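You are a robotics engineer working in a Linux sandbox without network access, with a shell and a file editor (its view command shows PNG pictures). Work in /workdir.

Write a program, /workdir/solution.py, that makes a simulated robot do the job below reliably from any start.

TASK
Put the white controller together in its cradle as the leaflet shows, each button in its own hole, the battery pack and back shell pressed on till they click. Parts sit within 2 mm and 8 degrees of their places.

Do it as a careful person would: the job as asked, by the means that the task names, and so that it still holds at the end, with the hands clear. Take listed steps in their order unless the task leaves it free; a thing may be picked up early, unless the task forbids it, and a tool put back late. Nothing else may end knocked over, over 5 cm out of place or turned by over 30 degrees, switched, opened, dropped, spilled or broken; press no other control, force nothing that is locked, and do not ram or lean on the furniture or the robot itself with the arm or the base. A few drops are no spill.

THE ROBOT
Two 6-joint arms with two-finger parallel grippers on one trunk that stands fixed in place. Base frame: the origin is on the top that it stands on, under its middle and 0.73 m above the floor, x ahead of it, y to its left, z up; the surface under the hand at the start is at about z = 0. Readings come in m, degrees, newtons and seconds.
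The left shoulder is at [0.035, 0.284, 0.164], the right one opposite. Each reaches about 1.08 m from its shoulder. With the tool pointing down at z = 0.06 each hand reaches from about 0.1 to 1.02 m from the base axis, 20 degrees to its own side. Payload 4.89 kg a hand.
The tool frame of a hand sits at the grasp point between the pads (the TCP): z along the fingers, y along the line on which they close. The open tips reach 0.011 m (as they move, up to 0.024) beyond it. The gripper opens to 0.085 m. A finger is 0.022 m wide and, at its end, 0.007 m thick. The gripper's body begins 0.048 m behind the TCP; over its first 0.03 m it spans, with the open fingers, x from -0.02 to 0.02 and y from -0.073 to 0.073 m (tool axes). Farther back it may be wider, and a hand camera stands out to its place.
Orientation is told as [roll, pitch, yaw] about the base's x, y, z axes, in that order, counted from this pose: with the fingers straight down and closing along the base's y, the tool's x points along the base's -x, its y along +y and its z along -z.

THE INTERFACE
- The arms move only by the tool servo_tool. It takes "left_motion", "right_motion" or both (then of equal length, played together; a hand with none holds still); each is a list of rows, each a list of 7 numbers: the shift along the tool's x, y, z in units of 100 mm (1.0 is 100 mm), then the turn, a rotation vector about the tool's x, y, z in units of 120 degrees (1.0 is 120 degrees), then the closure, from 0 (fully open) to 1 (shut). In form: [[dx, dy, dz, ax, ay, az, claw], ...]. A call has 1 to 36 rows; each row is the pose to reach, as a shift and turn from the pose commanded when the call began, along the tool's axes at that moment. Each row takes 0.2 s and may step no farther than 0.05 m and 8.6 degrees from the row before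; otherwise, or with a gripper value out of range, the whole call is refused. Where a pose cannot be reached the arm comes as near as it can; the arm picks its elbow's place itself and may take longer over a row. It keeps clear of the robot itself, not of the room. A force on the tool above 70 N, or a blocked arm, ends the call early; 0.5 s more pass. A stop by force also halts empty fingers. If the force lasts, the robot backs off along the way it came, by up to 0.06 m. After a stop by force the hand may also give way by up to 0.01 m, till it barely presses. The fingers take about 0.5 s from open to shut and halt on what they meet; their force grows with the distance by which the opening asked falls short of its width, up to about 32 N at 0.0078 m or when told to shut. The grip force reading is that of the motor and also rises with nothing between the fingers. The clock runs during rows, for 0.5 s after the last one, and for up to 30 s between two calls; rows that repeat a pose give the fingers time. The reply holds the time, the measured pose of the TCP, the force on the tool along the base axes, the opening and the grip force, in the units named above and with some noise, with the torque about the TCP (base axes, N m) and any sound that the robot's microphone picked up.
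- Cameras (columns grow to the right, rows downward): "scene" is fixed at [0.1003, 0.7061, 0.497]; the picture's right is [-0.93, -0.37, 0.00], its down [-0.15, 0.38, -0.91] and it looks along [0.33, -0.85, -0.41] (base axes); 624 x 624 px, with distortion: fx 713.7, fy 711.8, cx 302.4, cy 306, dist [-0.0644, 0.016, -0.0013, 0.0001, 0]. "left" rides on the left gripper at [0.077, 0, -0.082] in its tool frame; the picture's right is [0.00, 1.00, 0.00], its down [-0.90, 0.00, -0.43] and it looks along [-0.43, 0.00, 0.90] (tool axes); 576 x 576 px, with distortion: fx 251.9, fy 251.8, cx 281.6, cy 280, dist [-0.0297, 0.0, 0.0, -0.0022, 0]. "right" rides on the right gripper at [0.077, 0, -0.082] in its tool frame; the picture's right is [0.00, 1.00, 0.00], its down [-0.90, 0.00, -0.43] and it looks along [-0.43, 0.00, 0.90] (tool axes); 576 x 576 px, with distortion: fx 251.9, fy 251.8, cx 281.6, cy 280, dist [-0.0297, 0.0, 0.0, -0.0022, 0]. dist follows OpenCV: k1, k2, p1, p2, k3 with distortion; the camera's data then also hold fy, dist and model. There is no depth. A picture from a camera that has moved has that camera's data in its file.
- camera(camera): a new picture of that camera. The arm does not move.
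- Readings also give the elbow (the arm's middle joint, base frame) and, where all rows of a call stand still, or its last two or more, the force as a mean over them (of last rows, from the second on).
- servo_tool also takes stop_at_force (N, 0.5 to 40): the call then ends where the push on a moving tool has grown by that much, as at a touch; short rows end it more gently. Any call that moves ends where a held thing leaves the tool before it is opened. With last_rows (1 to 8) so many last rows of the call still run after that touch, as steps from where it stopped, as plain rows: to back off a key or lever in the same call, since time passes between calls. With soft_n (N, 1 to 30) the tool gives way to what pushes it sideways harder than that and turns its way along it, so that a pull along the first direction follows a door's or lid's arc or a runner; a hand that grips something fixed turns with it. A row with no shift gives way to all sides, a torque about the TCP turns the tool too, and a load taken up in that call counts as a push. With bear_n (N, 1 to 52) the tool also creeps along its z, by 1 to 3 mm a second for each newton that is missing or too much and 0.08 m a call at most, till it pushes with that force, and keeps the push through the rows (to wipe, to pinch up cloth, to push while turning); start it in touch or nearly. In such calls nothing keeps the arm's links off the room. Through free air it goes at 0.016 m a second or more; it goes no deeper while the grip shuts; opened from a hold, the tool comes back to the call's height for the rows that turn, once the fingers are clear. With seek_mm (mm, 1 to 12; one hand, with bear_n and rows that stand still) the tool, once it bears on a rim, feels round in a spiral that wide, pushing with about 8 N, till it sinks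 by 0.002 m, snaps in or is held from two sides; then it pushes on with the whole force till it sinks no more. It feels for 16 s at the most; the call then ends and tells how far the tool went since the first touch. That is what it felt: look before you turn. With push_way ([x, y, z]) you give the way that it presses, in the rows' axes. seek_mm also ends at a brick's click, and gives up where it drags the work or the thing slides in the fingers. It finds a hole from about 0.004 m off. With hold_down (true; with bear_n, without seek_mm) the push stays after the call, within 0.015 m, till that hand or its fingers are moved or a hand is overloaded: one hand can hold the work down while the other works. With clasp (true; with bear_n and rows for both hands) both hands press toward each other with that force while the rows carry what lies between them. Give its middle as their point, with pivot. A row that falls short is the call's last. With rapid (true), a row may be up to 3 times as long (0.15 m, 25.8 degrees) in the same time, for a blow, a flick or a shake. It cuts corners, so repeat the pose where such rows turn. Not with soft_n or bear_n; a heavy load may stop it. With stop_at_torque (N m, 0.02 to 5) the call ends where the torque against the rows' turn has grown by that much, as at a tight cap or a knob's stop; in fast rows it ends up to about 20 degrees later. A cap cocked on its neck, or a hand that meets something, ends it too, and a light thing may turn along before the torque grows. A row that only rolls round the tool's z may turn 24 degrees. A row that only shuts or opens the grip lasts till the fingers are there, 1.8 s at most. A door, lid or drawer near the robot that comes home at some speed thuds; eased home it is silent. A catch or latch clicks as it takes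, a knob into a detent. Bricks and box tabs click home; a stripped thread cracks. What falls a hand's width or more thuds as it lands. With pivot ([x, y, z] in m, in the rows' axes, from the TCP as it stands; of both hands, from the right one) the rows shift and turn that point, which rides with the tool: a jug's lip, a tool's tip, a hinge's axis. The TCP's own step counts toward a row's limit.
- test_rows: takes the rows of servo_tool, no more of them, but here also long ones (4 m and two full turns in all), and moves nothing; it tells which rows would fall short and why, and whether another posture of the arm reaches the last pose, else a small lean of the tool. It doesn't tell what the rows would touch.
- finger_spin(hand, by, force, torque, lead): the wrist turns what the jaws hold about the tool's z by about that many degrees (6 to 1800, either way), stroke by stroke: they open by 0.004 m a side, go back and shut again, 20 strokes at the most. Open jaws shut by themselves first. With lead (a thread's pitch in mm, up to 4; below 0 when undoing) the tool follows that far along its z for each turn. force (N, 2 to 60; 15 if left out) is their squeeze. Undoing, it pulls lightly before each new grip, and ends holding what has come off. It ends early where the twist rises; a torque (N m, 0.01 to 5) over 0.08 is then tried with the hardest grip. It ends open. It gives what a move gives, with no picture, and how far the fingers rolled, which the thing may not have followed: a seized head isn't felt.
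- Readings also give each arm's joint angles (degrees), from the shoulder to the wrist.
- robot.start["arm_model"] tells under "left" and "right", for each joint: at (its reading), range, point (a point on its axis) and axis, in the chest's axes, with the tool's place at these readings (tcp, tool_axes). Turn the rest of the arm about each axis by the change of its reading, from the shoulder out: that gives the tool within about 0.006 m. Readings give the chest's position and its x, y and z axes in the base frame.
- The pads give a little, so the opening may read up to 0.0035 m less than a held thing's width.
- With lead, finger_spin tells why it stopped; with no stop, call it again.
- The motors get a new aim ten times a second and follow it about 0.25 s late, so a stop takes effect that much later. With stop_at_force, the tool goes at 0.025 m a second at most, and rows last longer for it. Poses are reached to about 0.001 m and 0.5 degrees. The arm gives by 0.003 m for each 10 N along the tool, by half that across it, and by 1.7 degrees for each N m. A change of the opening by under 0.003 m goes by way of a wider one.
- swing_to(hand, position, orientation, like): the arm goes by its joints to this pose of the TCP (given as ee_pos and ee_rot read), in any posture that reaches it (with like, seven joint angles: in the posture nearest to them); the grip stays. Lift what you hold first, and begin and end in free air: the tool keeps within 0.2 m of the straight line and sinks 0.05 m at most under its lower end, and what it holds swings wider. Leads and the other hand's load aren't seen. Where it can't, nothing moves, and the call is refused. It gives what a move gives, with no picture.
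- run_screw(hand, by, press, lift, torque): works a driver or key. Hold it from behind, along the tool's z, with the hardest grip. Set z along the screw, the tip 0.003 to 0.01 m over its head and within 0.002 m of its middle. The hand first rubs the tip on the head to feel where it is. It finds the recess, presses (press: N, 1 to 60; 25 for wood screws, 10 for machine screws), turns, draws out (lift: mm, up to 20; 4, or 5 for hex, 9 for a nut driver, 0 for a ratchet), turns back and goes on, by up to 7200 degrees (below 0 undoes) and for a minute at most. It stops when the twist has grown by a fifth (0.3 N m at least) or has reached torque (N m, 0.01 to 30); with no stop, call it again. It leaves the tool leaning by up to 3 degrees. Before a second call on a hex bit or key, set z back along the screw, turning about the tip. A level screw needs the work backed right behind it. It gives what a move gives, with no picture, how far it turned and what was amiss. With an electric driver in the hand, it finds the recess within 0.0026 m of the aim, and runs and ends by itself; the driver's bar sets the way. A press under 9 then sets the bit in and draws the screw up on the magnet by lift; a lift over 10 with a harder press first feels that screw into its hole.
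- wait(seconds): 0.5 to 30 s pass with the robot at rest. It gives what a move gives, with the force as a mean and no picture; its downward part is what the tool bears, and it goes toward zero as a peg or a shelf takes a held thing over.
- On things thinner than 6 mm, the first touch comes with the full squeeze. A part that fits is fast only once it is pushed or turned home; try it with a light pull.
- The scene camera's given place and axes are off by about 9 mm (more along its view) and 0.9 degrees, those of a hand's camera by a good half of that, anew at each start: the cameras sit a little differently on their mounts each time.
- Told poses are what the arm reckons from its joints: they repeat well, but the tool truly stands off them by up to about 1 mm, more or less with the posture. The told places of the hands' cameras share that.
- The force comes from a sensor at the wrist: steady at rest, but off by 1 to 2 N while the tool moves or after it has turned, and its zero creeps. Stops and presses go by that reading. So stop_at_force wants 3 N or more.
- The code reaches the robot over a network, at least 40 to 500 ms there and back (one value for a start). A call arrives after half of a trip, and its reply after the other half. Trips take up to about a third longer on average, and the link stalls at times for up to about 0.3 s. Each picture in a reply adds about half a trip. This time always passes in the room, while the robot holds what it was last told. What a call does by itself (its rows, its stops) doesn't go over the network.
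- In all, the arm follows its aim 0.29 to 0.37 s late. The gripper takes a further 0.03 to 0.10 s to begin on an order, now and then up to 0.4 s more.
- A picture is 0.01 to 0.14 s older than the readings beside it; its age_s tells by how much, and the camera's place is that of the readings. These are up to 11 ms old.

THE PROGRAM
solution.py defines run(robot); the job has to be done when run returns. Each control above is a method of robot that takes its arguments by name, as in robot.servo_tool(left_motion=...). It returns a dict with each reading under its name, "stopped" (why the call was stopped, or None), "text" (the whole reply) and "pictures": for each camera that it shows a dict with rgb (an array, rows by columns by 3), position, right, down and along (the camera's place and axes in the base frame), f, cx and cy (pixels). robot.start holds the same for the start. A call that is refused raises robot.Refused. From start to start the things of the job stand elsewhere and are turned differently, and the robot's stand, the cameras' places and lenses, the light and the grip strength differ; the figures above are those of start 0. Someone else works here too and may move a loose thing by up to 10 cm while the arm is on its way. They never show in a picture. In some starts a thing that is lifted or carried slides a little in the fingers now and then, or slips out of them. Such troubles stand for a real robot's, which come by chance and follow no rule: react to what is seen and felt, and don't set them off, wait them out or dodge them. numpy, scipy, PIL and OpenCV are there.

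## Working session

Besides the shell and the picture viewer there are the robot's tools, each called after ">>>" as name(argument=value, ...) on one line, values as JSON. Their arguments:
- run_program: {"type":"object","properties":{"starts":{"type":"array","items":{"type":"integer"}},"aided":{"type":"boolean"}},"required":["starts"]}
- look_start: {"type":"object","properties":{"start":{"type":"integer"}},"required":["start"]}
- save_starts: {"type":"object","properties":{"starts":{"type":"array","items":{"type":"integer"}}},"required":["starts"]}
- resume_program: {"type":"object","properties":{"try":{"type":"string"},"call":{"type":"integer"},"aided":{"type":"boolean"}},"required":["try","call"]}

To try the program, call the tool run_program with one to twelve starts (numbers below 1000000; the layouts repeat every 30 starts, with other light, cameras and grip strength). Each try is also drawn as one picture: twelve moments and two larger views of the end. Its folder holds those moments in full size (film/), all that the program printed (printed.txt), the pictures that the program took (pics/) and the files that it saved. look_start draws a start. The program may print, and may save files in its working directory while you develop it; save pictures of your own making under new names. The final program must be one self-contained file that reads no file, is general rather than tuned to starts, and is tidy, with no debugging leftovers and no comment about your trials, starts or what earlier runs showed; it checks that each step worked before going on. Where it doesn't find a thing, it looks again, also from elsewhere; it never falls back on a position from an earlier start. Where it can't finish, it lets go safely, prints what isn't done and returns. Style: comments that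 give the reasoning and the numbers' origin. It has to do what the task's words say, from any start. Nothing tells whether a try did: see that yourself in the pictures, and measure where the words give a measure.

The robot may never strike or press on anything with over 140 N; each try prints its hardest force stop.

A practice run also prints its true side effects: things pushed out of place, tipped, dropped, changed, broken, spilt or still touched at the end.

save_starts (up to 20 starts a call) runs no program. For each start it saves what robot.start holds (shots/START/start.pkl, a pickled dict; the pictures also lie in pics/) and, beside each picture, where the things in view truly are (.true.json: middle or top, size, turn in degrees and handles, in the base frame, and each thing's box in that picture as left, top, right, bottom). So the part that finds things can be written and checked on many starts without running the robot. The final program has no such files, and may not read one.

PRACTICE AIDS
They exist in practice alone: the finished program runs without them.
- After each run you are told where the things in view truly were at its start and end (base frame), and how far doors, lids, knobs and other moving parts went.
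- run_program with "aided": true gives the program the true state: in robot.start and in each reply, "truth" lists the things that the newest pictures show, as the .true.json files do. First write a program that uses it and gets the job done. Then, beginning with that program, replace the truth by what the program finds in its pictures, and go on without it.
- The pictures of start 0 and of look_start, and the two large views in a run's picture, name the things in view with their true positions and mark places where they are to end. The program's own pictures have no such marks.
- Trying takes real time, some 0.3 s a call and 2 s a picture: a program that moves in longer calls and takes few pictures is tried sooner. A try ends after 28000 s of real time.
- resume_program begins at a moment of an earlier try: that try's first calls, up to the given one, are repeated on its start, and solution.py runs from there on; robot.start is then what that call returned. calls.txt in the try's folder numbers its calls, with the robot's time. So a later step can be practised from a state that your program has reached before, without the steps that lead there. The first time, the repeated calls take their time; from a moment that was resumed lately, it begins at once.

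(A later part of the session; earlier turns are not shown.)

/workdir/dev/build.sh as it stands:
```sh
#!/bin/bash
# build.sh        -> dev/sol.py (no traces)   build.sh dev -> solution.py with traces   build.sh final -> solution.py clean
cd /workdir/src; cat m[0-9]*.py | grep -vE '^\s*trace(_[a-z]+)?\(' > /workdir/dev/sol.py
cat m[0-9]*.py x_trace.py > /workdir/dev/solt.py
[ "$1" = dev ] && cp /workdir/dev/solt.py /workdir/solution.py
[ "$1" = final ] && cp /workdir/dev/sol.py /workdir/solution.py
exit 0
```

>>> run_program(starts=[62,65,75], aided=true)

```text
start 62: the program ran to its end; ended at 2257 s after 1102 calls; force stops 0; side effects: none; picture: runs/023_start62/film.png
truly, at the start (base frame, m): orange button middle [0.201, 0.281, 0.009], turned 91.0 degrees; teal button middle [0.346, 0.316, 0.009], turned -41.0 degrees; purple button middle [0.325, 0.246, 0.023], turned -26.0 degrees; pink button middle [0.46, 0.225, 0.023], turned 88.0 degrees; thumb stick middle [0.176, 0.053, 0.014], turned 147.0 degrees; thumb stick middle [0.257, 0.4, 0.011], turned -170.0 degrees; cross pad middle [0.507, 0.148, 0.014], turned 79.0 degrees; rumble motor middle [0.353, 0.106, 0.023], turned 99.0 degrees; rumble motor middle [0.222, 0.219, 0.023], turned -166.0 degrees; shoulder key middle [0.231, -0.246, 0.02], turned 106.0 degrees; shoulder key middle [0.251, -0.018, 0.02], turned -32.0 degrees; circuit board middle [0.447, -0.015, 0.029], turned -90.0 degrees; battery pack middle [0.209, -0.132, 0.016], turned 105.0 degrees; back shell middle [0.455, -0.23, 0.026], turned -85.0 degrees; controller leaflet middle [0.633, -0.066, 0.133], turned -90.0 degrees; front shell middle [0.316, -0.015, 0.041], turned -90.0 degrees
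truly, at the end (base frame, m): shoulder key middle [0.373, 0.034, 0.039], turned -90.0 degrees; shoulder key middle [0.374, -0.061, 0.039], turned -90.0 degrees; back shell middle [0.316, -0.014, 0.058], turned -90.0 degrees; front shell middle [0.316, -0.014, 0.041], turned -90.0 degrees; green work board middle [0.355, -0.015, 0.019], turned -90.0 degrees; controller leaflet middle [0.633, -0.066, 0.133], turned -90.0 degrees
given up: the pink button does not stay in its seat
[]

start 65: the program ran to its end; ended at 2341 s after 1189 calls; force stops 0; side effects: none; picture: runs/023_start65/film.png
truly, at the start (base frame, m): orange button middle [0.321, 0.346, 0.023], turned 5.0 degrees; teal button middle [0.377, 0.136, 0.023], turned -107.0 degrees; purple button middle [0.366, 0.352, 0.023], turned 148.0 degrees; pink button middle [0.338, 0.18, 0.023], turned 30.0 degrees; thumb stick middle [0.237, 0.221, 0.028], turned 88.0 degrees; thumb stick middle [0.461, 0.263, 0.011], turned 102.0 degrees; cross pad middle [0.167, 0.245, 0.023], turned -3.0 degrees; rumble motor middle [0.125, 0.143, 0.009], turned -167.0 degrees; rumble motor middle [0.247, 0.373, 0.009], turned -62.0 degrees; shoulder key middle [0.175, 0.076, 0.02], turned 169.0 degrees; shoulder key middle [0.128, -0.119, 0.006], turned -4.0 degrees; circuit board middle [0.397, 0.035, 0.029], turned -90.0 degrees; battery pack middle [0.301, -0.3, 0.014], turned 118.0 degrees; back shell middle [0.332, -0.17, 0.026], turned -90.0 degrees; controller leaflet middle [0.58, 0.035, 0.133], turned -90.0 degrees; front shell middle [0.267, 0.035, 0.041], turned -90.0 degrees
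truly, at the end (base frame, m): shoulder key middle [0.324, -0.012, 0.039], turned -89.0 degrees; back shell middle [0.266, 0.035, 0.059], turned -89.0 degrees; front shell middle [0.266, 0.035, 0.041], turned -89.0 degrees; green work board middle [0.305, 0.035, 0.019], turned -90.0 degrees; controller leaflet middle [0.58, 0.035, 0.133], turned -90.0 degrees
given up: the teal button does not stay in its seat
given up: the pink button does not stay in its seat
given up: it takes too long
['back shell']

start 75: the program ran to its end; ended at 1987 s after 874 calls; force stops 0; side effects: none; picture: runs/023_start75/film.png
truly, at the start (base frame, m): orange button middle [0.399, 0.091, 0.023], turned -117.0 degrees; teal button middle [0.397, 0.241, 0.023], turned 84.0 degrees; purple button middle [0.22, 0.319, 0.009], turned -52.0 degrees; pink button middle [0.36, 0.133, 0.023], turned -179.0 degrees; thumb stick middle [0.188, 0.137, 0.028], turned 165.0 degrees; thumb stick middle [0.412, 0.204, 0.028], turned 81.0 degrees; cross pad middle [0.342, 0.292, 0.023], turned 64.0 degrees; rumble motor middle [0.143, 0.218, 0.009], turned 101.0 degrees; rumble motor middle [0.116, -0.044, 0.009], turned 96.0 degrees; shoulder key middle [0.116, 0.019, 0.006], turned -92.0 degrees; shoulder key middle [0.138, -0.235, 0.006], turned -18.0 degrees; circuit board middle [0.397, -0.015, 0.029], turned -90.0 degrees; battery pack middle [0.134, -0.145, 0.005], turned -134.0 degrees; back shell middle [0.344, -0.304, 0.026], turned -34.0 degrees; controller leaflet middle [0.581, -0.066, 0.133], turned -90.0 degrees; front shell middle [0.266, -0.015, 0.041], turned -90.0 degrees
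truly, at the end (base frame, m): purple button middle [0.265, -0.198, 0.02], turned -1.0 degrees; shoulder key middle [0.323, 0.036, 0.039], turned -89.0 degrees; shoulder key middle [0.325, -0.061, 0.039], turned -89.0 degrees; back shell middle [0.267, -0.014, 0.058], turned -89.0 degrees; front shell middle [0.267, -0.014, 0.041], turned -89.0 degrees; green work board middle [0.305, -0.015, 0.019], turned -90.0 degrees; controller leaflet middle [0.581, -0.066, 0.133], turned -90.0 degrees
given up: the fingers met something 7 mm before the purple button
[]
```

```bash
cd /workdir && for s in 62 65 75; do d=runs/023_start$s; echo $d; grep -h "NUDGE\|GIVEN\|TEST DROP.*button\|Traceback" $d/log.txt | cut -c1-90 | head -32; done; tail -25 runs/023_start65/log.txt | cut -c1-160
```

```text
runs/023_start62
 136/ 195 TEST DROP teal button [0. 0. 0.]
 321/ 407 TEST DROP pink button [11.64 17.13 -0.  ]
 355/ 448 NUDGE pink button left [ -7.   -12.12   0.     0.     0.     0.  ] lean 0
 387/ 481 NUDGE pink button left [-14.   0.   0.   0.   0.   0.] lean 0
 419/ 518 NUDGE pink button left [  7.   -12.12   0.     0.     0.     0.  ] lean 0
 451/ 555 NUDGE pink button left [14.  0.  0.  0.  0.  0.] lean 0
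 487/ 594 NUDGE pink button left [ -7.   -12.12   0.     0.     0.     0.  ] lean 0
 518/ 625 NUDGE pink button left [-14.   0.   0.   0.   0.   0.] lean 24
 552/ 662 NUDGE pink button left [  7.   -12.12   0.     0.     0.     0.  ] lean 0
 623/ 732 TEST DROP purple button [0. 0. 0.]
 673/ 778 TEST DROP orange button [0. 0. 0.]
 805/ 904 !!! GIVEN UP the pink button does not stay in its seat
runs/023_start65
 116/ 176 TEST DROP teal button [ 7.23  3.51 -0.  ]
 148/ 219 NUDGE teal button left [ -0. -14.   0.   0.   0.   0.] lean 0
 173/ 248 NUDGE teal button left [12.12 -7.    0.    0.    0.    0.  ] lean 0
 204/ 287 NUDGE teal button left [-12.12  -7.     0.     0.     0.     0.  ] lean 0
 236/ 322 NUDGE teal button left [ -0. -14.   0.   0.   0.   0.] lean 0
 268/ 355 NUDGE teal button left [-12.12   7.     0.     0.     0.     0.  ] lean 0
 292/ 384 NUDGE teal button left [-12.12  -7.     0.     0.     0.     0.  ] lean 0
 316/ 410 NUDGE teal button left [-12.12   7.     0.     0.     0.     0.  ] lean 0
 340/ 438 NUDGE teal button left [12.12  7.    0.    0.    0.    0.  ] lean 24
 381/ 481 TEST DROP pink button [12.12 20.2  -0.  ]
 416/ 527 NUDGE pink button left [ -0. -14.   0.   0.   0.   0.] lean 0
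 448/ 565 NUDGE pink button left [ -7.   -12.12   0.     0.     0.     0.  ] lean 0
 479/ 606 NUDGE pink button left [ 7.   12.12  0.    0.    0.    0.  ] lean 0
 513/ 646 NUDGE pink button left [-12.12  -7.     0.     0.     0.     0.  ] lean 0
 545/ 684 NUDGE pink button left [14.  0.  0.  0.  0.  0.] lean 0
 582/ 726 NUDGE pink button left [  7.   -12.12   0.     0.     0.     0.  ] lean 0
 614/ 760 NUDGE pink button left [ -7.   -12.12   0.     0.     0.     0.  ] lean 0
 686/ 825 TEST DROP purple button [ 2.47  9.44 -0.  ]
 873/1044 TEST DROP orange button [ 1.43 20.47 -0.  ]
 920/1106 NUDGE orange button left [ -7.   -12.12   0.     0.     0.     0.  ] lean 0
 969/1165 NUDGE orange button left [ -0. -14.   0.   0.   0.   0.] lean 0
1202/1462 NUDGE pink button left [-12.12  -7.     0.     0.     0.     0.  ] lean 0
1238/1508 NUDGE teal button left [12.12 -7.    0.    0.    0.    0.  ] lean 24
1258/1530 !!! GIVEN UP the teal button does not stay in its seat
1272/1554 NUDGE pink button left [  7.   -12.12   0.     0.     0.     0.  ] lean 24
1293/1576 !!! GIVEN UP the pink button does not stay in its seat
2333/2814 !!! GIVEN UP it takes too long
runs/023_start75
 145/ 185 TEST DROP teal button [0. 0. 0.]
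 259/ 313 TEST DROP pink button [10.16 12.81 -0.  ]
 373/ 437 TEST DROP purple button [-5.45 21.71 -0.  ]
 417/ 483 NUDGE purple button left [  7.   -12.12   0.     0.     0.     0.  ] lean 0
 467/ 538 NUDGE purple button left [-7.   12.12  0.    0.    0.    0.  ] lean 0
 617/ 692 TEST DROP orange button [ 5.76  3.31 -0.  ]
 941/1005 !!! GIVEN UP the fingers met something 7 mm before the purple button
2306/2782   pic 356 left
2306/2782 gauged left 0.96 [ 0.35 -0.15  0.02]
2306/2785 measured 2 score 0.72 rival 0.31 agree 1.00 back shell [ -3.5 -17.5  58.9] tilt 7 yaw -92 TRUE err [ 0.6  0.5 -0.6] tilt 7 yaw -91.0
2306/2785 JUDGE back shell None [20.22  6.88]
2306/2785 plan left w 56 costs 1.3 0.4 0.3 open 68 68 lean 7 0 seat 0
2312/2789   pic 357 left
2312/2789 recheck score 0.72 agree 1.00 [-0.42 -0.44]
2314/2790 lower [ 0.34  0.01  0.42 -0.23 -0.02  0.04] [ 0.2 -0.6  0.2]
2316/2793 shut 56.00 56.00 [ 0.1  0.  -0.3]
2322/2799   pic 358 left
2322/2801   pic 359 right
2322/2801 gauged left 0.70 [ 0.77  0.41 -0.36]
2322/2801 gauged right 0.92 [ 0.7   0.04 -0.16]
2322/2801 held back shell [1.   0.96] doubt 0.06 moved [-0.69  0.26  0.18 -0.2  -0.05  0.06] gap 56.0
2322/2801 held back shell [-12.7   0.4  78. ] tilt 0 yaw -90 TRUE err [ 0.4  0.4 -0.6] tilt 0 yaw -90.0
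2326/2804 lower [-0.49  0.1  -0.21  0.   -0.35  0.26] [ 0.1 -0.1 -0.7]
2329/2807 lower [ 0.2  -0.1   0.79  0.2   0.3   0.  ] [ 0.5 -0.3  0.8]
2333/2813   pic 360 left
2333/2814   pic 361 right
2333/2814 gauged left 0.68 [ 0.19  0.66 -0.02]
2333/2814 gauged right 0.00 [-0. -0.  0.]
2333/2814 check score 0.89 doubt 0.10 agree 1.00 back shell [-14.2   0.4  59. ] tilt 0 yaw -89 TRUE err [-0.1  0.4 -0.5] tilt 0 yaw -89.0
2333/2814 JUDGE back shell 0 [1.15 0.56]
2333/2814 !!! GIVEN UP it takes too long
2341/2819 END PEAK MB 632 cpu 383
```

```bash
cd /workdir && dev/build.sh final && python -c "import solution" && wc -l solution.py && grep -n "trace\|truth\|open(\|pickle" solution.py; awk 'length>120' solution.py | wc -l; md5sum solution.py; cp solution.py dev/final_v1.py
```

```text
2283 solution.py
66:    trace = (A[..., :3, :3] * B[..., :3, :3]).sum((-1, -2))
67:    return arccos((trace - 1) / 2)
0
e65a8e4c27154655fa2754bb26282422  solution.py
```

>>> run_program(starts=[20,21,22,23,24])

```text
start 20: the program ran to its end; ended at 794 s after 433 calls; force stops 0; side effects: none; picture: runs/024_start20/film.png
truly, at the start (base frame, m): orange button middle [0.206, -0.116, 0.009], turned -123.0 degrees; teal button middle [0.217, -0.047, 0.023], turned 32.0 degrees; purple button middle [0.383, -0.245, 0.023], turned -48.0 degrees; pink button middle [0.265, 0.229, 0.009], turned 117.0 degrees; thumb stick middle [0.284, -0.315, 0.028], turned 34.0 degrees; thumb stick middle [0.205, 0.122, 0.014], turned 155.0 degrees; cross pad middle [0.24, 0.183, 0.023], turned 80.0 degrees; rumble motor middle [0.48, 0.064, 0.023], turned 57.0 degrees; rumble motor middle [0.531, 0.124, 0.009], turned -3.0 degrees; shoulder key middle [0.312, 0.029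, 0.02], turned -116.0 degrees; shoulder key middle [0.175, -0.23, 0.006], turned 124.0 degrees; circuit board middle [0.447, -0.115, 0.029], turned -90.0 degrees; battery pack middle [0.322, -0.247, 0.019], turned 6.0 degrees; back shell middle [0.418, -0.4, 0.026], turned 56.0 degrees; controller leaflet middle [0.627, -0.126, 0.133], turned -91.0 degrees; green work board middle [0.355, -0.115, 0.019], turned -90.0 degrees
truly, at the end (base frame, m): shoulder key middle [0.375, -0.162, 0.039], turned -89.0 degrees; shoulder key middle [0.374, -0.066, 0.039], turned -89.0 degrees; back shell middle [0.316, -0.115, 0.058], turned -90.0 degrees; front shell middle [0.316, -0.115, 0.041], turned -89.0 degrees; green work board middle [0.355, -0.115, 0.019], turned -90.0 degrees; controller leaflet middle [0.627, -0.126, 0.133], turned -91.0 degrees
The controller is put together.

start 21: the program ran to its end; ended at 963 s after 485 calls; force stops 0; side effects: none; picture: runs/024_start21/film.png
truly, at the start (base frame, m): orange button middle [0.27, 0.285, 0.023], turned -73.0 degrees; teal button middle [0.209, 0.232, 0.013], turned -113.0 degrees; purple button middle [0.204, -0.169, 0.009], turned -160.0 degrees; pink button middle [0.364, 0.162, 0.023], turned 150.0 degrees; thumb stick middle [0.195, 0.28, 0.011], turned 117.0 degrees; thumb stick middle [0.416, 0.256, 0.028], turned -55.0 degrees; cross pad middle [0.348, 0.325, 0.009], turned 117.0 degrees; rumble motor middle [0.269, 0.32, 0.009], turned 113.0 degrees; rumble motor middle [0.218, 0.121, 0.023], turned -174.0 degrees; shoulder key middle [0.193, -0.261, 0.006], turned -178.0 degrees; shoulder key middle [0.197, 0.051, 0.006], turned -26.0 degrees; circuit board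 middle [0.447, -0.015, 0.029], turned -90.0 degrees; battery pack middle [0.337, -0.12, 0.019], turned -16.0 degrees; back shell middle [0.402, -0.239, 0.026], turned 93.0 degrees; controller leaflet middle [0.611, -0.066, 0.133], turned -90.0 degrees; green work board middle [0.355, -0.015, 0.019], turned -90.0 degrees
truly, at the end (base frame, m): shoulder key middle [0.376, -0.06, 0.039], turned -89.0 degrees; shoulder key middle [0.373, 0.036, 0.039], turned -89.0 degrees; back shell middle [0.317, -0.014, 0.058], turned -88.0 degrees; front shell middle [0.317, -0.014, 0.041], turned -89.0 degrees; green work board middle [0.355, -0.015, 0.019], turned -90.0 degrees; controller leaflet middle [0.611, -0.066, 0.133], turned -90.0 degrees
The controller is put together.

start 22: the program ran to its end; ended at 1022 s after 524 calls; force stops 0; side effects: none; picture: runs/024_start22/film.png
truly, at the start (base frame, m): orange button middle [0.201, 0.038, 0.006], turned -95.0 degrees; teal button middle [0.354, 0.207, 0.023], turned -19.0 degrees; purple button middle [0.194, 0.326, 0.009], turned -109.0 degrees; pink button middle [0.274, 0.183, 0.023], turned -43.0 degrees; thumb stick middle [0.271, 0.379, 0.014], turned -100.0 degrees; thumb stick middle [0.218, -0.02, 0.028], turned 148.0 degrees; cross pad middle [0.236, 0.261, 0.023], turned 174.0 degrees; rumble motor middle [0.188, 0.283, 0.009], turned 150.0 degrees; rumble motor middle [0.494, 0.15, 0.023], turned -33.0 degrees; shoulder key middle [0.361, -0.151, 0.02], turned 33.0 degrees; shoulder key middle [0.222, -0.265, 0.02], turned 71.0 degrees; circuit board middle [0.447, 0.035, 0.029], turned -90.0 degrees; battery pack middle [0.4, -0.236, 0.019], turned -135.0 degrees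; back shell middle [0.169, -0.154, 0.02], turned -89.0 degrees; controller leaflet middle [0.629, 0.027, 0.133], turned -89.0 degrees; front shell middle [0.316, 0.035, 0.041], turned -90.0 degrees
truly, at the end (base frame, m): thumb stick middle [0.318, 0.055, 0.031], turned 85.0 degrees; back shell middle [0.317, 0.036, 0.058], turned -90.0 degrees; front shell middle [0.317, 0.035, 0.041], turned -90.0 degrees; green work board middle [0.355, 0.035, 0.019], turned -90.0 degrees; controller leaflet middle [0.629, 0.027, 0.133], turned -89.0 degrees
The controller is put together.

start 23: the program ran to its end; ended at 906 s after 505 calls; force stops 0; side effects: none; picture: runs/024_start23/film.png
truly, at the start (base frame, m): orange button middle [0.458, 0.202, 0.006], turned -87.0 degrees; teal button middle [0.328, 0.282, 0.023], turned 139.0 degrees; purple button middle [0.133, 0.294, 0.009], turned 179.0 degrees; pink button middle [0.254, 0.187, 0.023], turned 82.0 degrees; thumb stick middle [0.126, 0.234, 0.014], turned 148.0 degrees; thumb stick middle [0.121, 0.07, 0.014], turned 162.0 degrees; cross pad middle [0.188, 0.322, 0.023], turned -156.0 degrees; rumble motor middle [0.429, 0.133, 0.023], turned 131.0 degrees; rumble motor middle [0.384, 0.325, 0.023], turned -157.0 degrees; shoulder key middle [0.125, 0.14, 0.006], turned 120.0 degrees; shoulder key middle [0.214, -0.063, 0.02], turned 31.0 degrees; circuit board middle [0.397, 0.035, 0.029], turned -90.0 degrees; battery pack middle [0.376, -0.064, 0.019], turned -15.0 degrees; back shell middle [0.344, -0.238, 0.026], turned 81.0 degrees; controller leaflet middle [0.58, 0.035, 0.133], turned -90.0 degrees; front shell middle [0.266, 0.035, 0.041], turned -90.0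 degrees
truly, at the end (base frame, m): shoulder key middle [0.325, -0.013, 0.039], turned -90.0 degrees; back shell middle [0.266, 0.035, 0.058], turned -90.0 degrees; front shell middle [0.266, 0.035, 0.041], turned -90.0 degrees; green work board middle [0.305, 0.035, 0.019], turned -90.0 degrees; controller leaflet middle [0.58, 0.035, 0.133], turned -90.0 degrees
The controller is put together.

start 24: the program ran to its end; ended at 786 s after 425 calls; force stops 0; side effects: none; picture: runs/024_start24/film.png
truly, at the start (base frame, m): orange button middle [0.456, 0.155, 0.023], turned 143.0 degrees; teal button middle [0.511, 0.011, 0.009], turned -147.0 degrees; purple button middle [0.431, 0.267, 0.023], turned 114.0 degrees; pink button middle [0.219, -0.108, 0.023], turned -24.0 degrees; thumb stick middle [0.378, 0.268, 0.028], turned 37.0 degrees; thumb stick middle [0.226, 0.178, 0.028], turned 52.0 degrees; cross pad middle [0.301, 0.297, 0.023], turned 85.0 degrees; rumble motor middle [0.423, -0.117, 0.023], turned -95.0 degrees; rumble motor middle [0.192, 0.269, 0.009], turned -152.0 degrees; shoulder key middle [0.511, -0.12, 0.006], turned -109.0 degrees; shoulder key middle [0.22, 0.095, 0.02], turned -61.0 degrees; circuit board middle [0.447, -0.015, 0.029], turned -90.0 degrees; battery pack middle [0.274, -0.38, 0.005], turned -23.0 degrees; back shell middle [0.411, -0.268, 0.026], turned 81.0 degrees; controller leaflet middle [0.63, -0.015, 0.133], turned -90.0 degrees; green work board middle [0.355, -0.015, 0.019], turned -90.0 degrees
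truly, at the end (base frame, m): shoulder key middle [0.374, -0.062, 0.039], turned -90.0 degrees; shoulder key middle [0.374, 0.033, 0.039], turned -89.0 degrees; back shell middle [0.316, -0.015, 0.058], turned -90.0 degrees; front shell middle [0.316, -0.015, 0.041], turned -90.0 degrees; green work board middle [0.355, -0.015, 0.019], turned -90.0 degrees; controller leaflet middle [0.63, -0.015, 0.133], turned -90.0 degrees
The controller is put together.
```

>>> run_program(starts=[25,26,27,28,29])

```text
start 25: the program ran to its end; ended at 1362 s after 738 calls; force stops 0; side effects: none; picture: runs/025_start25/film.png
truly, at the start (base frame, m): orange button middle [0.367, 0.385, 0.023], turned -90.0 degrees; teal button middle [0.359, 0.194, 0.023], turned -66.0 degrees; purple button middle [0.402, 0.311, 0.023], turned 99.0 degrees; pink button middle [0.371, 0.348, 0.023], turned -42.0 degrees; thumb stick middle [0.453, 0.173, 0.014], turned 24.0 degrees; thumb stick middle [0.17, 0.289, 0.028], turned -161.0 degrees; cross pad middle [0.264, 0.415, 0.014], turned -36.0 degrees; rumble motor middle [0.431, -0.047, 0.023], turned 9.0 degrees; rumble motor middle [0.171, 0.367, 0.023], turned 55.0 degrees; shoulder key middle [0.148, -0.123, 0.006], turned -49.0 degrees; shoulder key middle [0.138, 0.039, 0.006], turned -78.0 degrees; circuit board middle [0.397, 0.085, 0.029], turned -90.0 degrees; battery pack middle [0.144, -0.211, 0.013], turned -149.0 degrees; back shell middle [0.349, -0.228, 0.026], turned -61.0 degrees; controller leaflet middle [0.58, 0.085, 0.133], turned -90.0 degrees; front shell middle [0.266, 0.085, 0.041], turned -90.0 degrees
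truly, at the end (base frame, m): shoulder key middle [0.326, 0.037, 0.039], turned -89.0 degrees; back shell middle [0.267, 0.085, 0.058], turned -90.0 degrees; front shell middle [0.267, 0.085, 0.041], turned -90.0 degrees; green work board middle [0.306, 0.085, 0.019], turned -90.0 degrees; controller leaflet middle [0.58, 0.085, 0.133], turned -90.0 degrees
The controller is put together.

start 26: the program ran to its end; ended at 880 s after 470 calls; force stops 0; side effects: none; picture: runs/025_start26/film.png
truly, at the start (base frame, m): orange button middle [0.219, 0.189, 0.023], turned 75.0 degrees; teal button middle [0.178, 0.136, 0.009], turned 142.0 degrees; purple button middle [0.176, -0.151, 0.009], turned -35.0 degrees; pink button middle [0.209, -0.231, 0.009], turned -140.0 degrees; thumb stick middle [0.386, 0.134, 0.028], turned -48.0 degrees; thumb stick middle [0.38, 0.0, 0.028], turned -9.0 degrees; cross pad middle [0.198, -0.05, 0.009], turned -169.0 degrees; rumble motor middle [0.419, 0.196, 0.023], turned 96.0 degrees; rumble motor middle [0.261, 0.226, 0.009], turned 167.0 degrees; shoulder key middle [0.178, -0.186, 0.006], turned -47.0 degrees; shoulder key middle [0.314, -0.432, 0.02], turned -70.0 degrees; circuit board middle [0.447, -0.115, 0.029], turned -90.0 degrees; battery pack middle [0.269, -0.271, 0.019], turned -138.0 degrees; back shell middle [0.382, -0.32, 0.026], turned -90.0 degrees; controller leaflet middle [0.615, -0.147, 0.133], turned -90.0 degrees; front shell middle [0.317, -0.115, 0.041], turned -90.0 degrees
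truly, at the end (base frame, m): shoulder key middle [0.374, -0.162, 0.039], turned -90.0 degrees; shoulder key middle [0.374, -0.067, 0.039], turned -90.0 degrees; back shell middle [0.316, -0.115, 0.058], turned -90.0 degrees; front shell middle [0.316, -0.115, 0.041], turned -90.0 degrees; green work board middle [0.355, -0.115, 0.019], turned -90.0 degrees; controller leaflet middle [0.615, -0.147, 0.133], turned -90.0 degrees
The controller is put together.

start 27: the program ran to its end; ended at 894 s after 466 calls; force stops 0; side effects: none; picture: runs/025_start27/film.png
truly, at the start (base frame, m): orange button middle [0.43, 0.155, 0.023], turned 51.0 degrees; teal button middle [0.135, 0.259, 0.009], turned 19.0 degrees; purple button middle [0.229, 0.262, 0.023], turned 32.0 degrees; pink button middle [0.144, -0.059, 0.009], turned 140.0 degrees; thumb stick middle [0.298, 0.235, 0.028], turned 84.0 degrees; thumb stick middle [0.376, 0.238, 0.028], turned 100.0 degrees; cross pad middle [0.438, 0.242, 0.023], turned 16.0 degrees; rumble motor middle [0.184, 0.163, 0.023], turned 30.0 degrees; rumble motor middle [0.408, 0.085, 0.023], turned 21.0 degrees; shoulder key middle [0.282, -0.301, 0.02], turned 157.0 degrees; shoulder key middle [0.175, 0.019, 0.02], turned 140.0 degrees; circuit board middle [0.397, -0.015, 0.029], turned -90.0 degrees; battery pack middle [0.156, -0.184, 0.013], turned -90.0 degrees; back shell middle [0.328, -0.19, 0.026], turned 87.0 degrees; controller leaflet middle [0.574, -0.013, 0.133], turned -89.0 degrees
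truly, at the end (base frame, m): shoulder key middle [0.324, 0.035, 0.039], turned -89.0 degrees; shoulder key middle [0.326, -0.061, 0.039], turned -89.0 degrees; back shell middle [0.266, -0.014, 0.058], turned -89.0 degrees; front shell middle [0.266, -0.015, 0.041], turned -89.0 degrees; green work board middle [0.305, -0.015, 0.019], turned -90.0 degrees; controller leaflet middle [0.574, -0.013, 0.133], turned -89.0 degrees
The controller is put together.

start 28: the program ran to its end; ended at 1097 s after 509 calls; force stops 0; side effects: none; picture: runs/025_start28/film.png
truly, at the start (base frame, m): orange button middle [0.225, 0.222, 0.023], turned -109.0 degrees; teal button middle [0.395, 0.127, 0.023], turned -89.0 degrees; purple button middle [0.157, -0.225, 0.009], turned -61.0 degrees; pink button middle [0.318, 0.098, 0.023], turned -139.0 degrees; thumb stick middle [0.4, 0.206, 0.028], turned 175.0 degrees; thumb stick middle [0.137, -0.078, 0.014], turned -108.0 degrees; cross pad middle [0.312, 0.225, 0.023], turned 73.0 degrees; rumble motor middle [0.188, 0.193, 0.023], turned 162.0 degrees; rumble motor middle [0.203, 0.096, 0.023], turned -149.0 degrees; shoulder key middle [0.383, -0.267, 0.02], turned 173.0 degrees; shoulder key middle [0.454, -0.194, 0.015], turned 43.0 degrees; circuit board middle [0.397, -0.065, 0.029], turned -90.0 degrees; battery pack middle [0.187, -0.014, 0.019], turned 151.0 degrees; back shell middle [0.333, -0.385, 0.026], turned 73.0 degrees; controller leaflet middle [0.58, -0.065, 0.133], turned -90.0 degrees; front shell middle [0.266, -0.065, 0.041], turned -90.0 degrees
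truly, at the end (base frame, m): thumb stick middle [0.312, -0.111, 0.032], turned 98.0 degrees; thumb stick middle [0.303, -0.15, 0.029], turned -83.0 degrees; rumble motor middle [0.259, -0.177, 0.029], turned 74.0 degrees; rumble motor middle [0.288, -0.07, 0.049], turned 77.0 degrees; shoulder key middle [0.349, -0.193, 0.028], turned -106.0 degrees; shoulder key middle [0.375, -0.102, 0.045], turned -106.0 degrees; circuit board middle [0.324, -0.14, 0.051], turned -105.0 degrees; battery pack middle [0.283, -0.239, 0.019], turned 92.0 degrees; back shell middle [0.334, -0.385, 0.026], turned 73.0 degrees; front shell middle [0.306, -0.132, 0.039], turned -106.0 degrees; green work board middle [0.306, -0.066, 0.019], turned -90.0 degrees; controller leaflet middle [0.58, -0.065, 0.133], turned -90.0 degrees
Stopped: the front shell is not to be seen in its cradle.
Not in place: battery pack, back shell

start 29: the program ran to its end; ended at 709 s after 426 calls; force stops 0; side effects: none; picture: runs/025_start29/film.png
truly, at the start (base frame, m): orange button middle [0.486, 0.171, 0.023], turned -2.0 degrees; teal button middle [0.182, 0.267, 0.009], turned -154.0 degrees; purple button middle [0.413, 0.097, 0.023], turned 60.0 degrees; pink button middle [0.25, -0.128, 0.023], turned -12.0 degrees; thumb stick middle [0.226, 0.18, 0.028], turned -173.0 degrees; thumb stick middle [0.328, 0.267, 0.028], turned 88.0 degrees; cross pad middle [0.196, -0.001, 0.009], turned 145.0 degrees; rumble motor middle [0.484, 0.224, 0.023], turned -15.0 degrees; rumble motor middle [0.239, 0.324, 0.009], turned 117.0 degrees; shoulder key middle [0.229, -0.091, 0.02], turned -166.0 degrees; shoulder key middle [0.26, 0.081, 0.02], turned 146.0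 degrees; circuit board middle [0.447, -0.015, 0.029], turned -90.0 degrees; battery pack middle [0.199, -0.152, 0.013], turned 110.0 degrees; back shell middle [0.446, -0.236, 0.026], turned -95.0 degrees; controller leaflet middle [0.63, -0.079, 0.133], turned -89.0 degrees; front shell middle [0.316, -0.015, 0.041], turned -90.0 degrees
truly, at the end (base frame, m): shoulder key middle [0.375, -0.063, 0.039], turned -90.0 degrees; shoulder key middle [0.374, 0.033, 0.039], turned -90.0 degrees; back shell middle [0.316, -0.015, 0.058], turned -90.0 degrees; green work board middle [0.355, -0.015, 0.019], turned -90.0 degrees; front shell middle [0.316, -0.015, 0.041], turned -90.0 degrees; controller leaflet middle [0.63, -0.079, 0.133], turned -89.0 degrees
The controller is put together.
```

View /workdir/runs/025_start28/film.png

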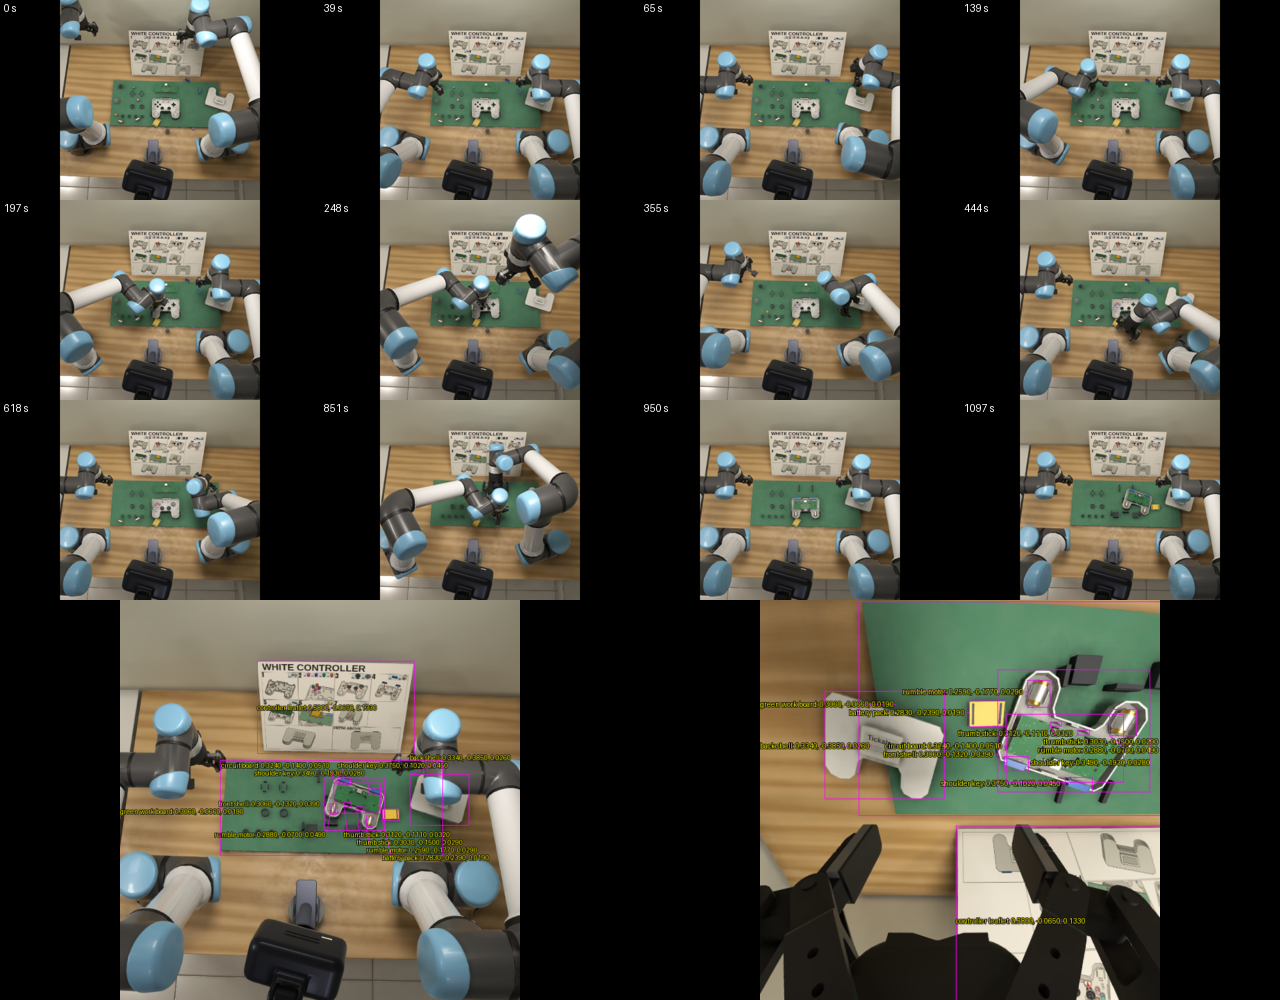

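```bash
cd /workdir/runs/025_start28 && ls && ls pics | wc -l && ls pics | tail -4 && ls film && head -c 600 calls.txt && grep -n -i "heard\|left the\|stop" calls.txt | cut -c1-200 | tail -5; cat ../../dev/pv.py
```

```text
calls.txt
film
film.png
pics
printed.txt
solution.py
336
555_right.json
555_right.png
557_right.json
557_right.png
00_0s.png
01_39s.png
02_65s.png
03_139s.png
04_197s.png
05_248s.png
06_355s.png
07_444s.png
08_618s.png
09_851s.png
10_950s.png
11_1097s.png
1 1.3 s servo_tool
2 2.8 s servo_tool
3 5.6 s servo_tool
4 7.4 s servo_tool
5 9.9 s servo_tool
6 11.7 s servo_tool
7 12.2 s camera
8 13.1 s camera
9 17.2 s servo_tool
10 17.6 s camera
11 21.7 s servo_tool
12 22.2 s camera
13 26.2 s servo_tool
14 26.7 s camera
15 29.4 s servo_tool
16 32.7 s servo_tool
17 33.3 s camera
18 39.3 s servo_tool
19 41.8 s servo_tool
20 44.3 s servo_tool
21 44.8 s camera
22 48.9 s servo_tool
23 49.3 s camera
24 53.6 s servo_tool
25 54.1 s camera
26 58.6 s servo_tool
27 59.1 s camera
28 62.1 s servo_tool
29 62.5 s camera
30 65.2 s servo_tool
31 65.7 s camera
32 68.5 s s# pv.py RUN n1 n2 ... [-z name] : sheet of the program's pictures; -z zooms on the true place of a thing
from st import *
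from show import sheet
a=sys.argv[1:]; name=None; half=60
if '-h' in a: k=a.index('-h'); half=int(a[k+1]); del a[k:k+2]
if '-z' in a: k=a.index('-z'); name=a[k+1]; idx=int(a[k+2]) if len(a)>k+2 else 0; a=a[:k]
run=a[0]; R=records(run); ims=[]; job=state(run,R[-1])
for n in map(int,a[1:]):
    r=R[n]; im=picture(r)['rgb']
    if name:
        v=view_of(job,r); P=np.array(eval(name),float) if name[0]=='(' else truth(r,name)[idx][0]
        c=v.project(P[None])[0]; im=cv2.resize(cv2.getRectSubPix(im,(2*half,2*half),tuple(map(float,c))),(360,360),interpolation=cv2.INTER_CUBIC)
    im=np.ascontiguousarray(im[::-1,::-1]); cv2.putText(im,f"{n} {r['side']}",(3,14),0,0.5,(255,255,0),1); ims.append(im)
sheet(ims,min(len(ims),4 if name else 2),'/tmp/s.png')
```

```bash
cd /workdir/runs/025_start28 && awk '$2>940 && $2<1060' calls.txt | tr '\n' ';' | sed 's/servo_tool/s/g; s/ s / /g'; echo; ls pics/*.png | tail -36 | xargs -n1 basename | tr '\n' ' '; cat pics/555_right.json | head -c 700; echo; cat ../../dev/show.py | head -30
```

```text
423 940.1 s;424 943.3 s;425 943.8 camera;426 949.7 s;427 950.2 test_rows;428 953.1 s;429 953.7 camera;430 957.3 s;431 959.4 s;432 961.9 s;433 965.0 s;434 968.2 s;435 968.7 camera;436 969.4 camera;437 970.3 test_rows;438 972.9 s;439 973.4 test_rows;440 975.7 s;441 976.1 camera;442 976.9 camera;443 978.8 s;444 982.0 s;445 983.5 s;446 986.0 s;447 989.6 s;448 993.0 s;449 993.5 camera;450 997.1 s;451 997.6 camera;452 1001.1 s;453 1001.6 test_rows;454 1006.5 s;455 1007.1 camera;456 1009.8 s;457 1012.1 s;458 1014.5 s;459 1015.1 camera;460 1017.8 s;461 1018.3 camera;462 1021.1 s;463 1021.6 camera;464 1024.3 s;465 1024.8 camera;466 1027.5 s;467 1028.0 camera;468 1030.7 s;469 1031.1 camera;470 1033.9 s;471 1034.4 camera;472 1037.0 s;473 1037.5 camera;474 1040.2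 s;475 1040.7 camera;476 1043.5 s;477 1044.0 camera;478 1046.7 s;479 1047.2 camera;480 1049.9 s;481 1050.4 camera;482 1053.1 s;483 1053.6 camera;484 1056.2 s;485 1056.6 camera;486 1059.4 s;
467_right.png 469_right.png 471_right.png 474_left.png 479_right.png 485_right.png 486_left.png 491_right.png 492_left.png 499_right.png 501_right.png 506_right.png 510_right.png 512_right.png 514_right.png 516_right.png 518_right.png 520_right.png 522_right.png 524_right.png 526_right.png 528_right.png 530_right.png 532_right.png 534_right.png 537_right.png 539_right.png 541_right.png 543_right.png 545_right.png 547_right.png 549_right.png 551_right.png 553_right.png 555_right.png 557_right.png {"position": [0.2325, -0.1328, 0.1665], "right": [-0.884, 0.4675, -0.003], "down": [0.4209, 0.7986, 0.4301], "along": [0.2035, 0.3789, -0.9028], "f": 251.9, "cx": 281.6, "cy": 280.0, "fy": 251.8, "dist": [-0.0297, 0.0, 0.0, -0.0022, 0], "model": "radial", "age_s": 0.126}
import sys, pickle, numpy as np, cv2
from PIL import Image
def load(f):
    if f.endswith('.pkl'):
        return list(pickle.load(open(f,'rb'))['pictures'].values())[0]['rgb']
    return np.array(Image.open(f).convert('RGB'))
def sheet(ims, cols, out):
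    h=max(i.shape[0] for i in ims); w=max(i.shape[1] for i in ims)
    rows=-(-len(ims)//cols)
    S=np.zeros((rows*h,cols*w,3),np.uint8)
    for k,i in enumerate(ims):
        if i.ndim==2: i=np.dstack([i]*3)
        S[k//cols*h:k//cols*h+i.shape[0],k%cols*w:k%cols*w+i.shape[1]]=i
    Image.fromarray(S).save(out)
if __name__=='__main__':
    import argparse
    a=argparse.ArgumentParser(); a.add_argument('out'); a.add_argument('files',nargs='+'); a.add_argument('-c',type=int,default=2); a.add_argument('-s',type=float,default=1); a.add_argument('-r',action='store_true'); a.add_argument('-b',type=int,nargs=4)
    a=a.parse_args(); ims=[]
    for f in a.files:
        i=load(f)
        if a.b: i=i[a.b[1]:a.b[3],a.b[0]:a.b[2]]
        if a.r: i=i[::-1,::-1]
        i=cv2.resize(i,None,fx=a.s,fy=a.s,interpolation=cv2.INTER_CUBIC)
        cv2.putText(i,f.split('/')[-1],(3,14),0,0.5,(255,255,0),1)
        ims.append(i)
    sheet(ims,a.c,a.out)
```

```bash
cd /workdir/runs/025_start28/pics && python ../../../dev/show.py /tmp/s.png 471_right.png 474_left.png 479_right.png 485_right.png 486_left.png 491_right.png 492_left.png 499_right.png 501_right.png -c 3 -s 0.75 -r
```

```text
(no output)
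```

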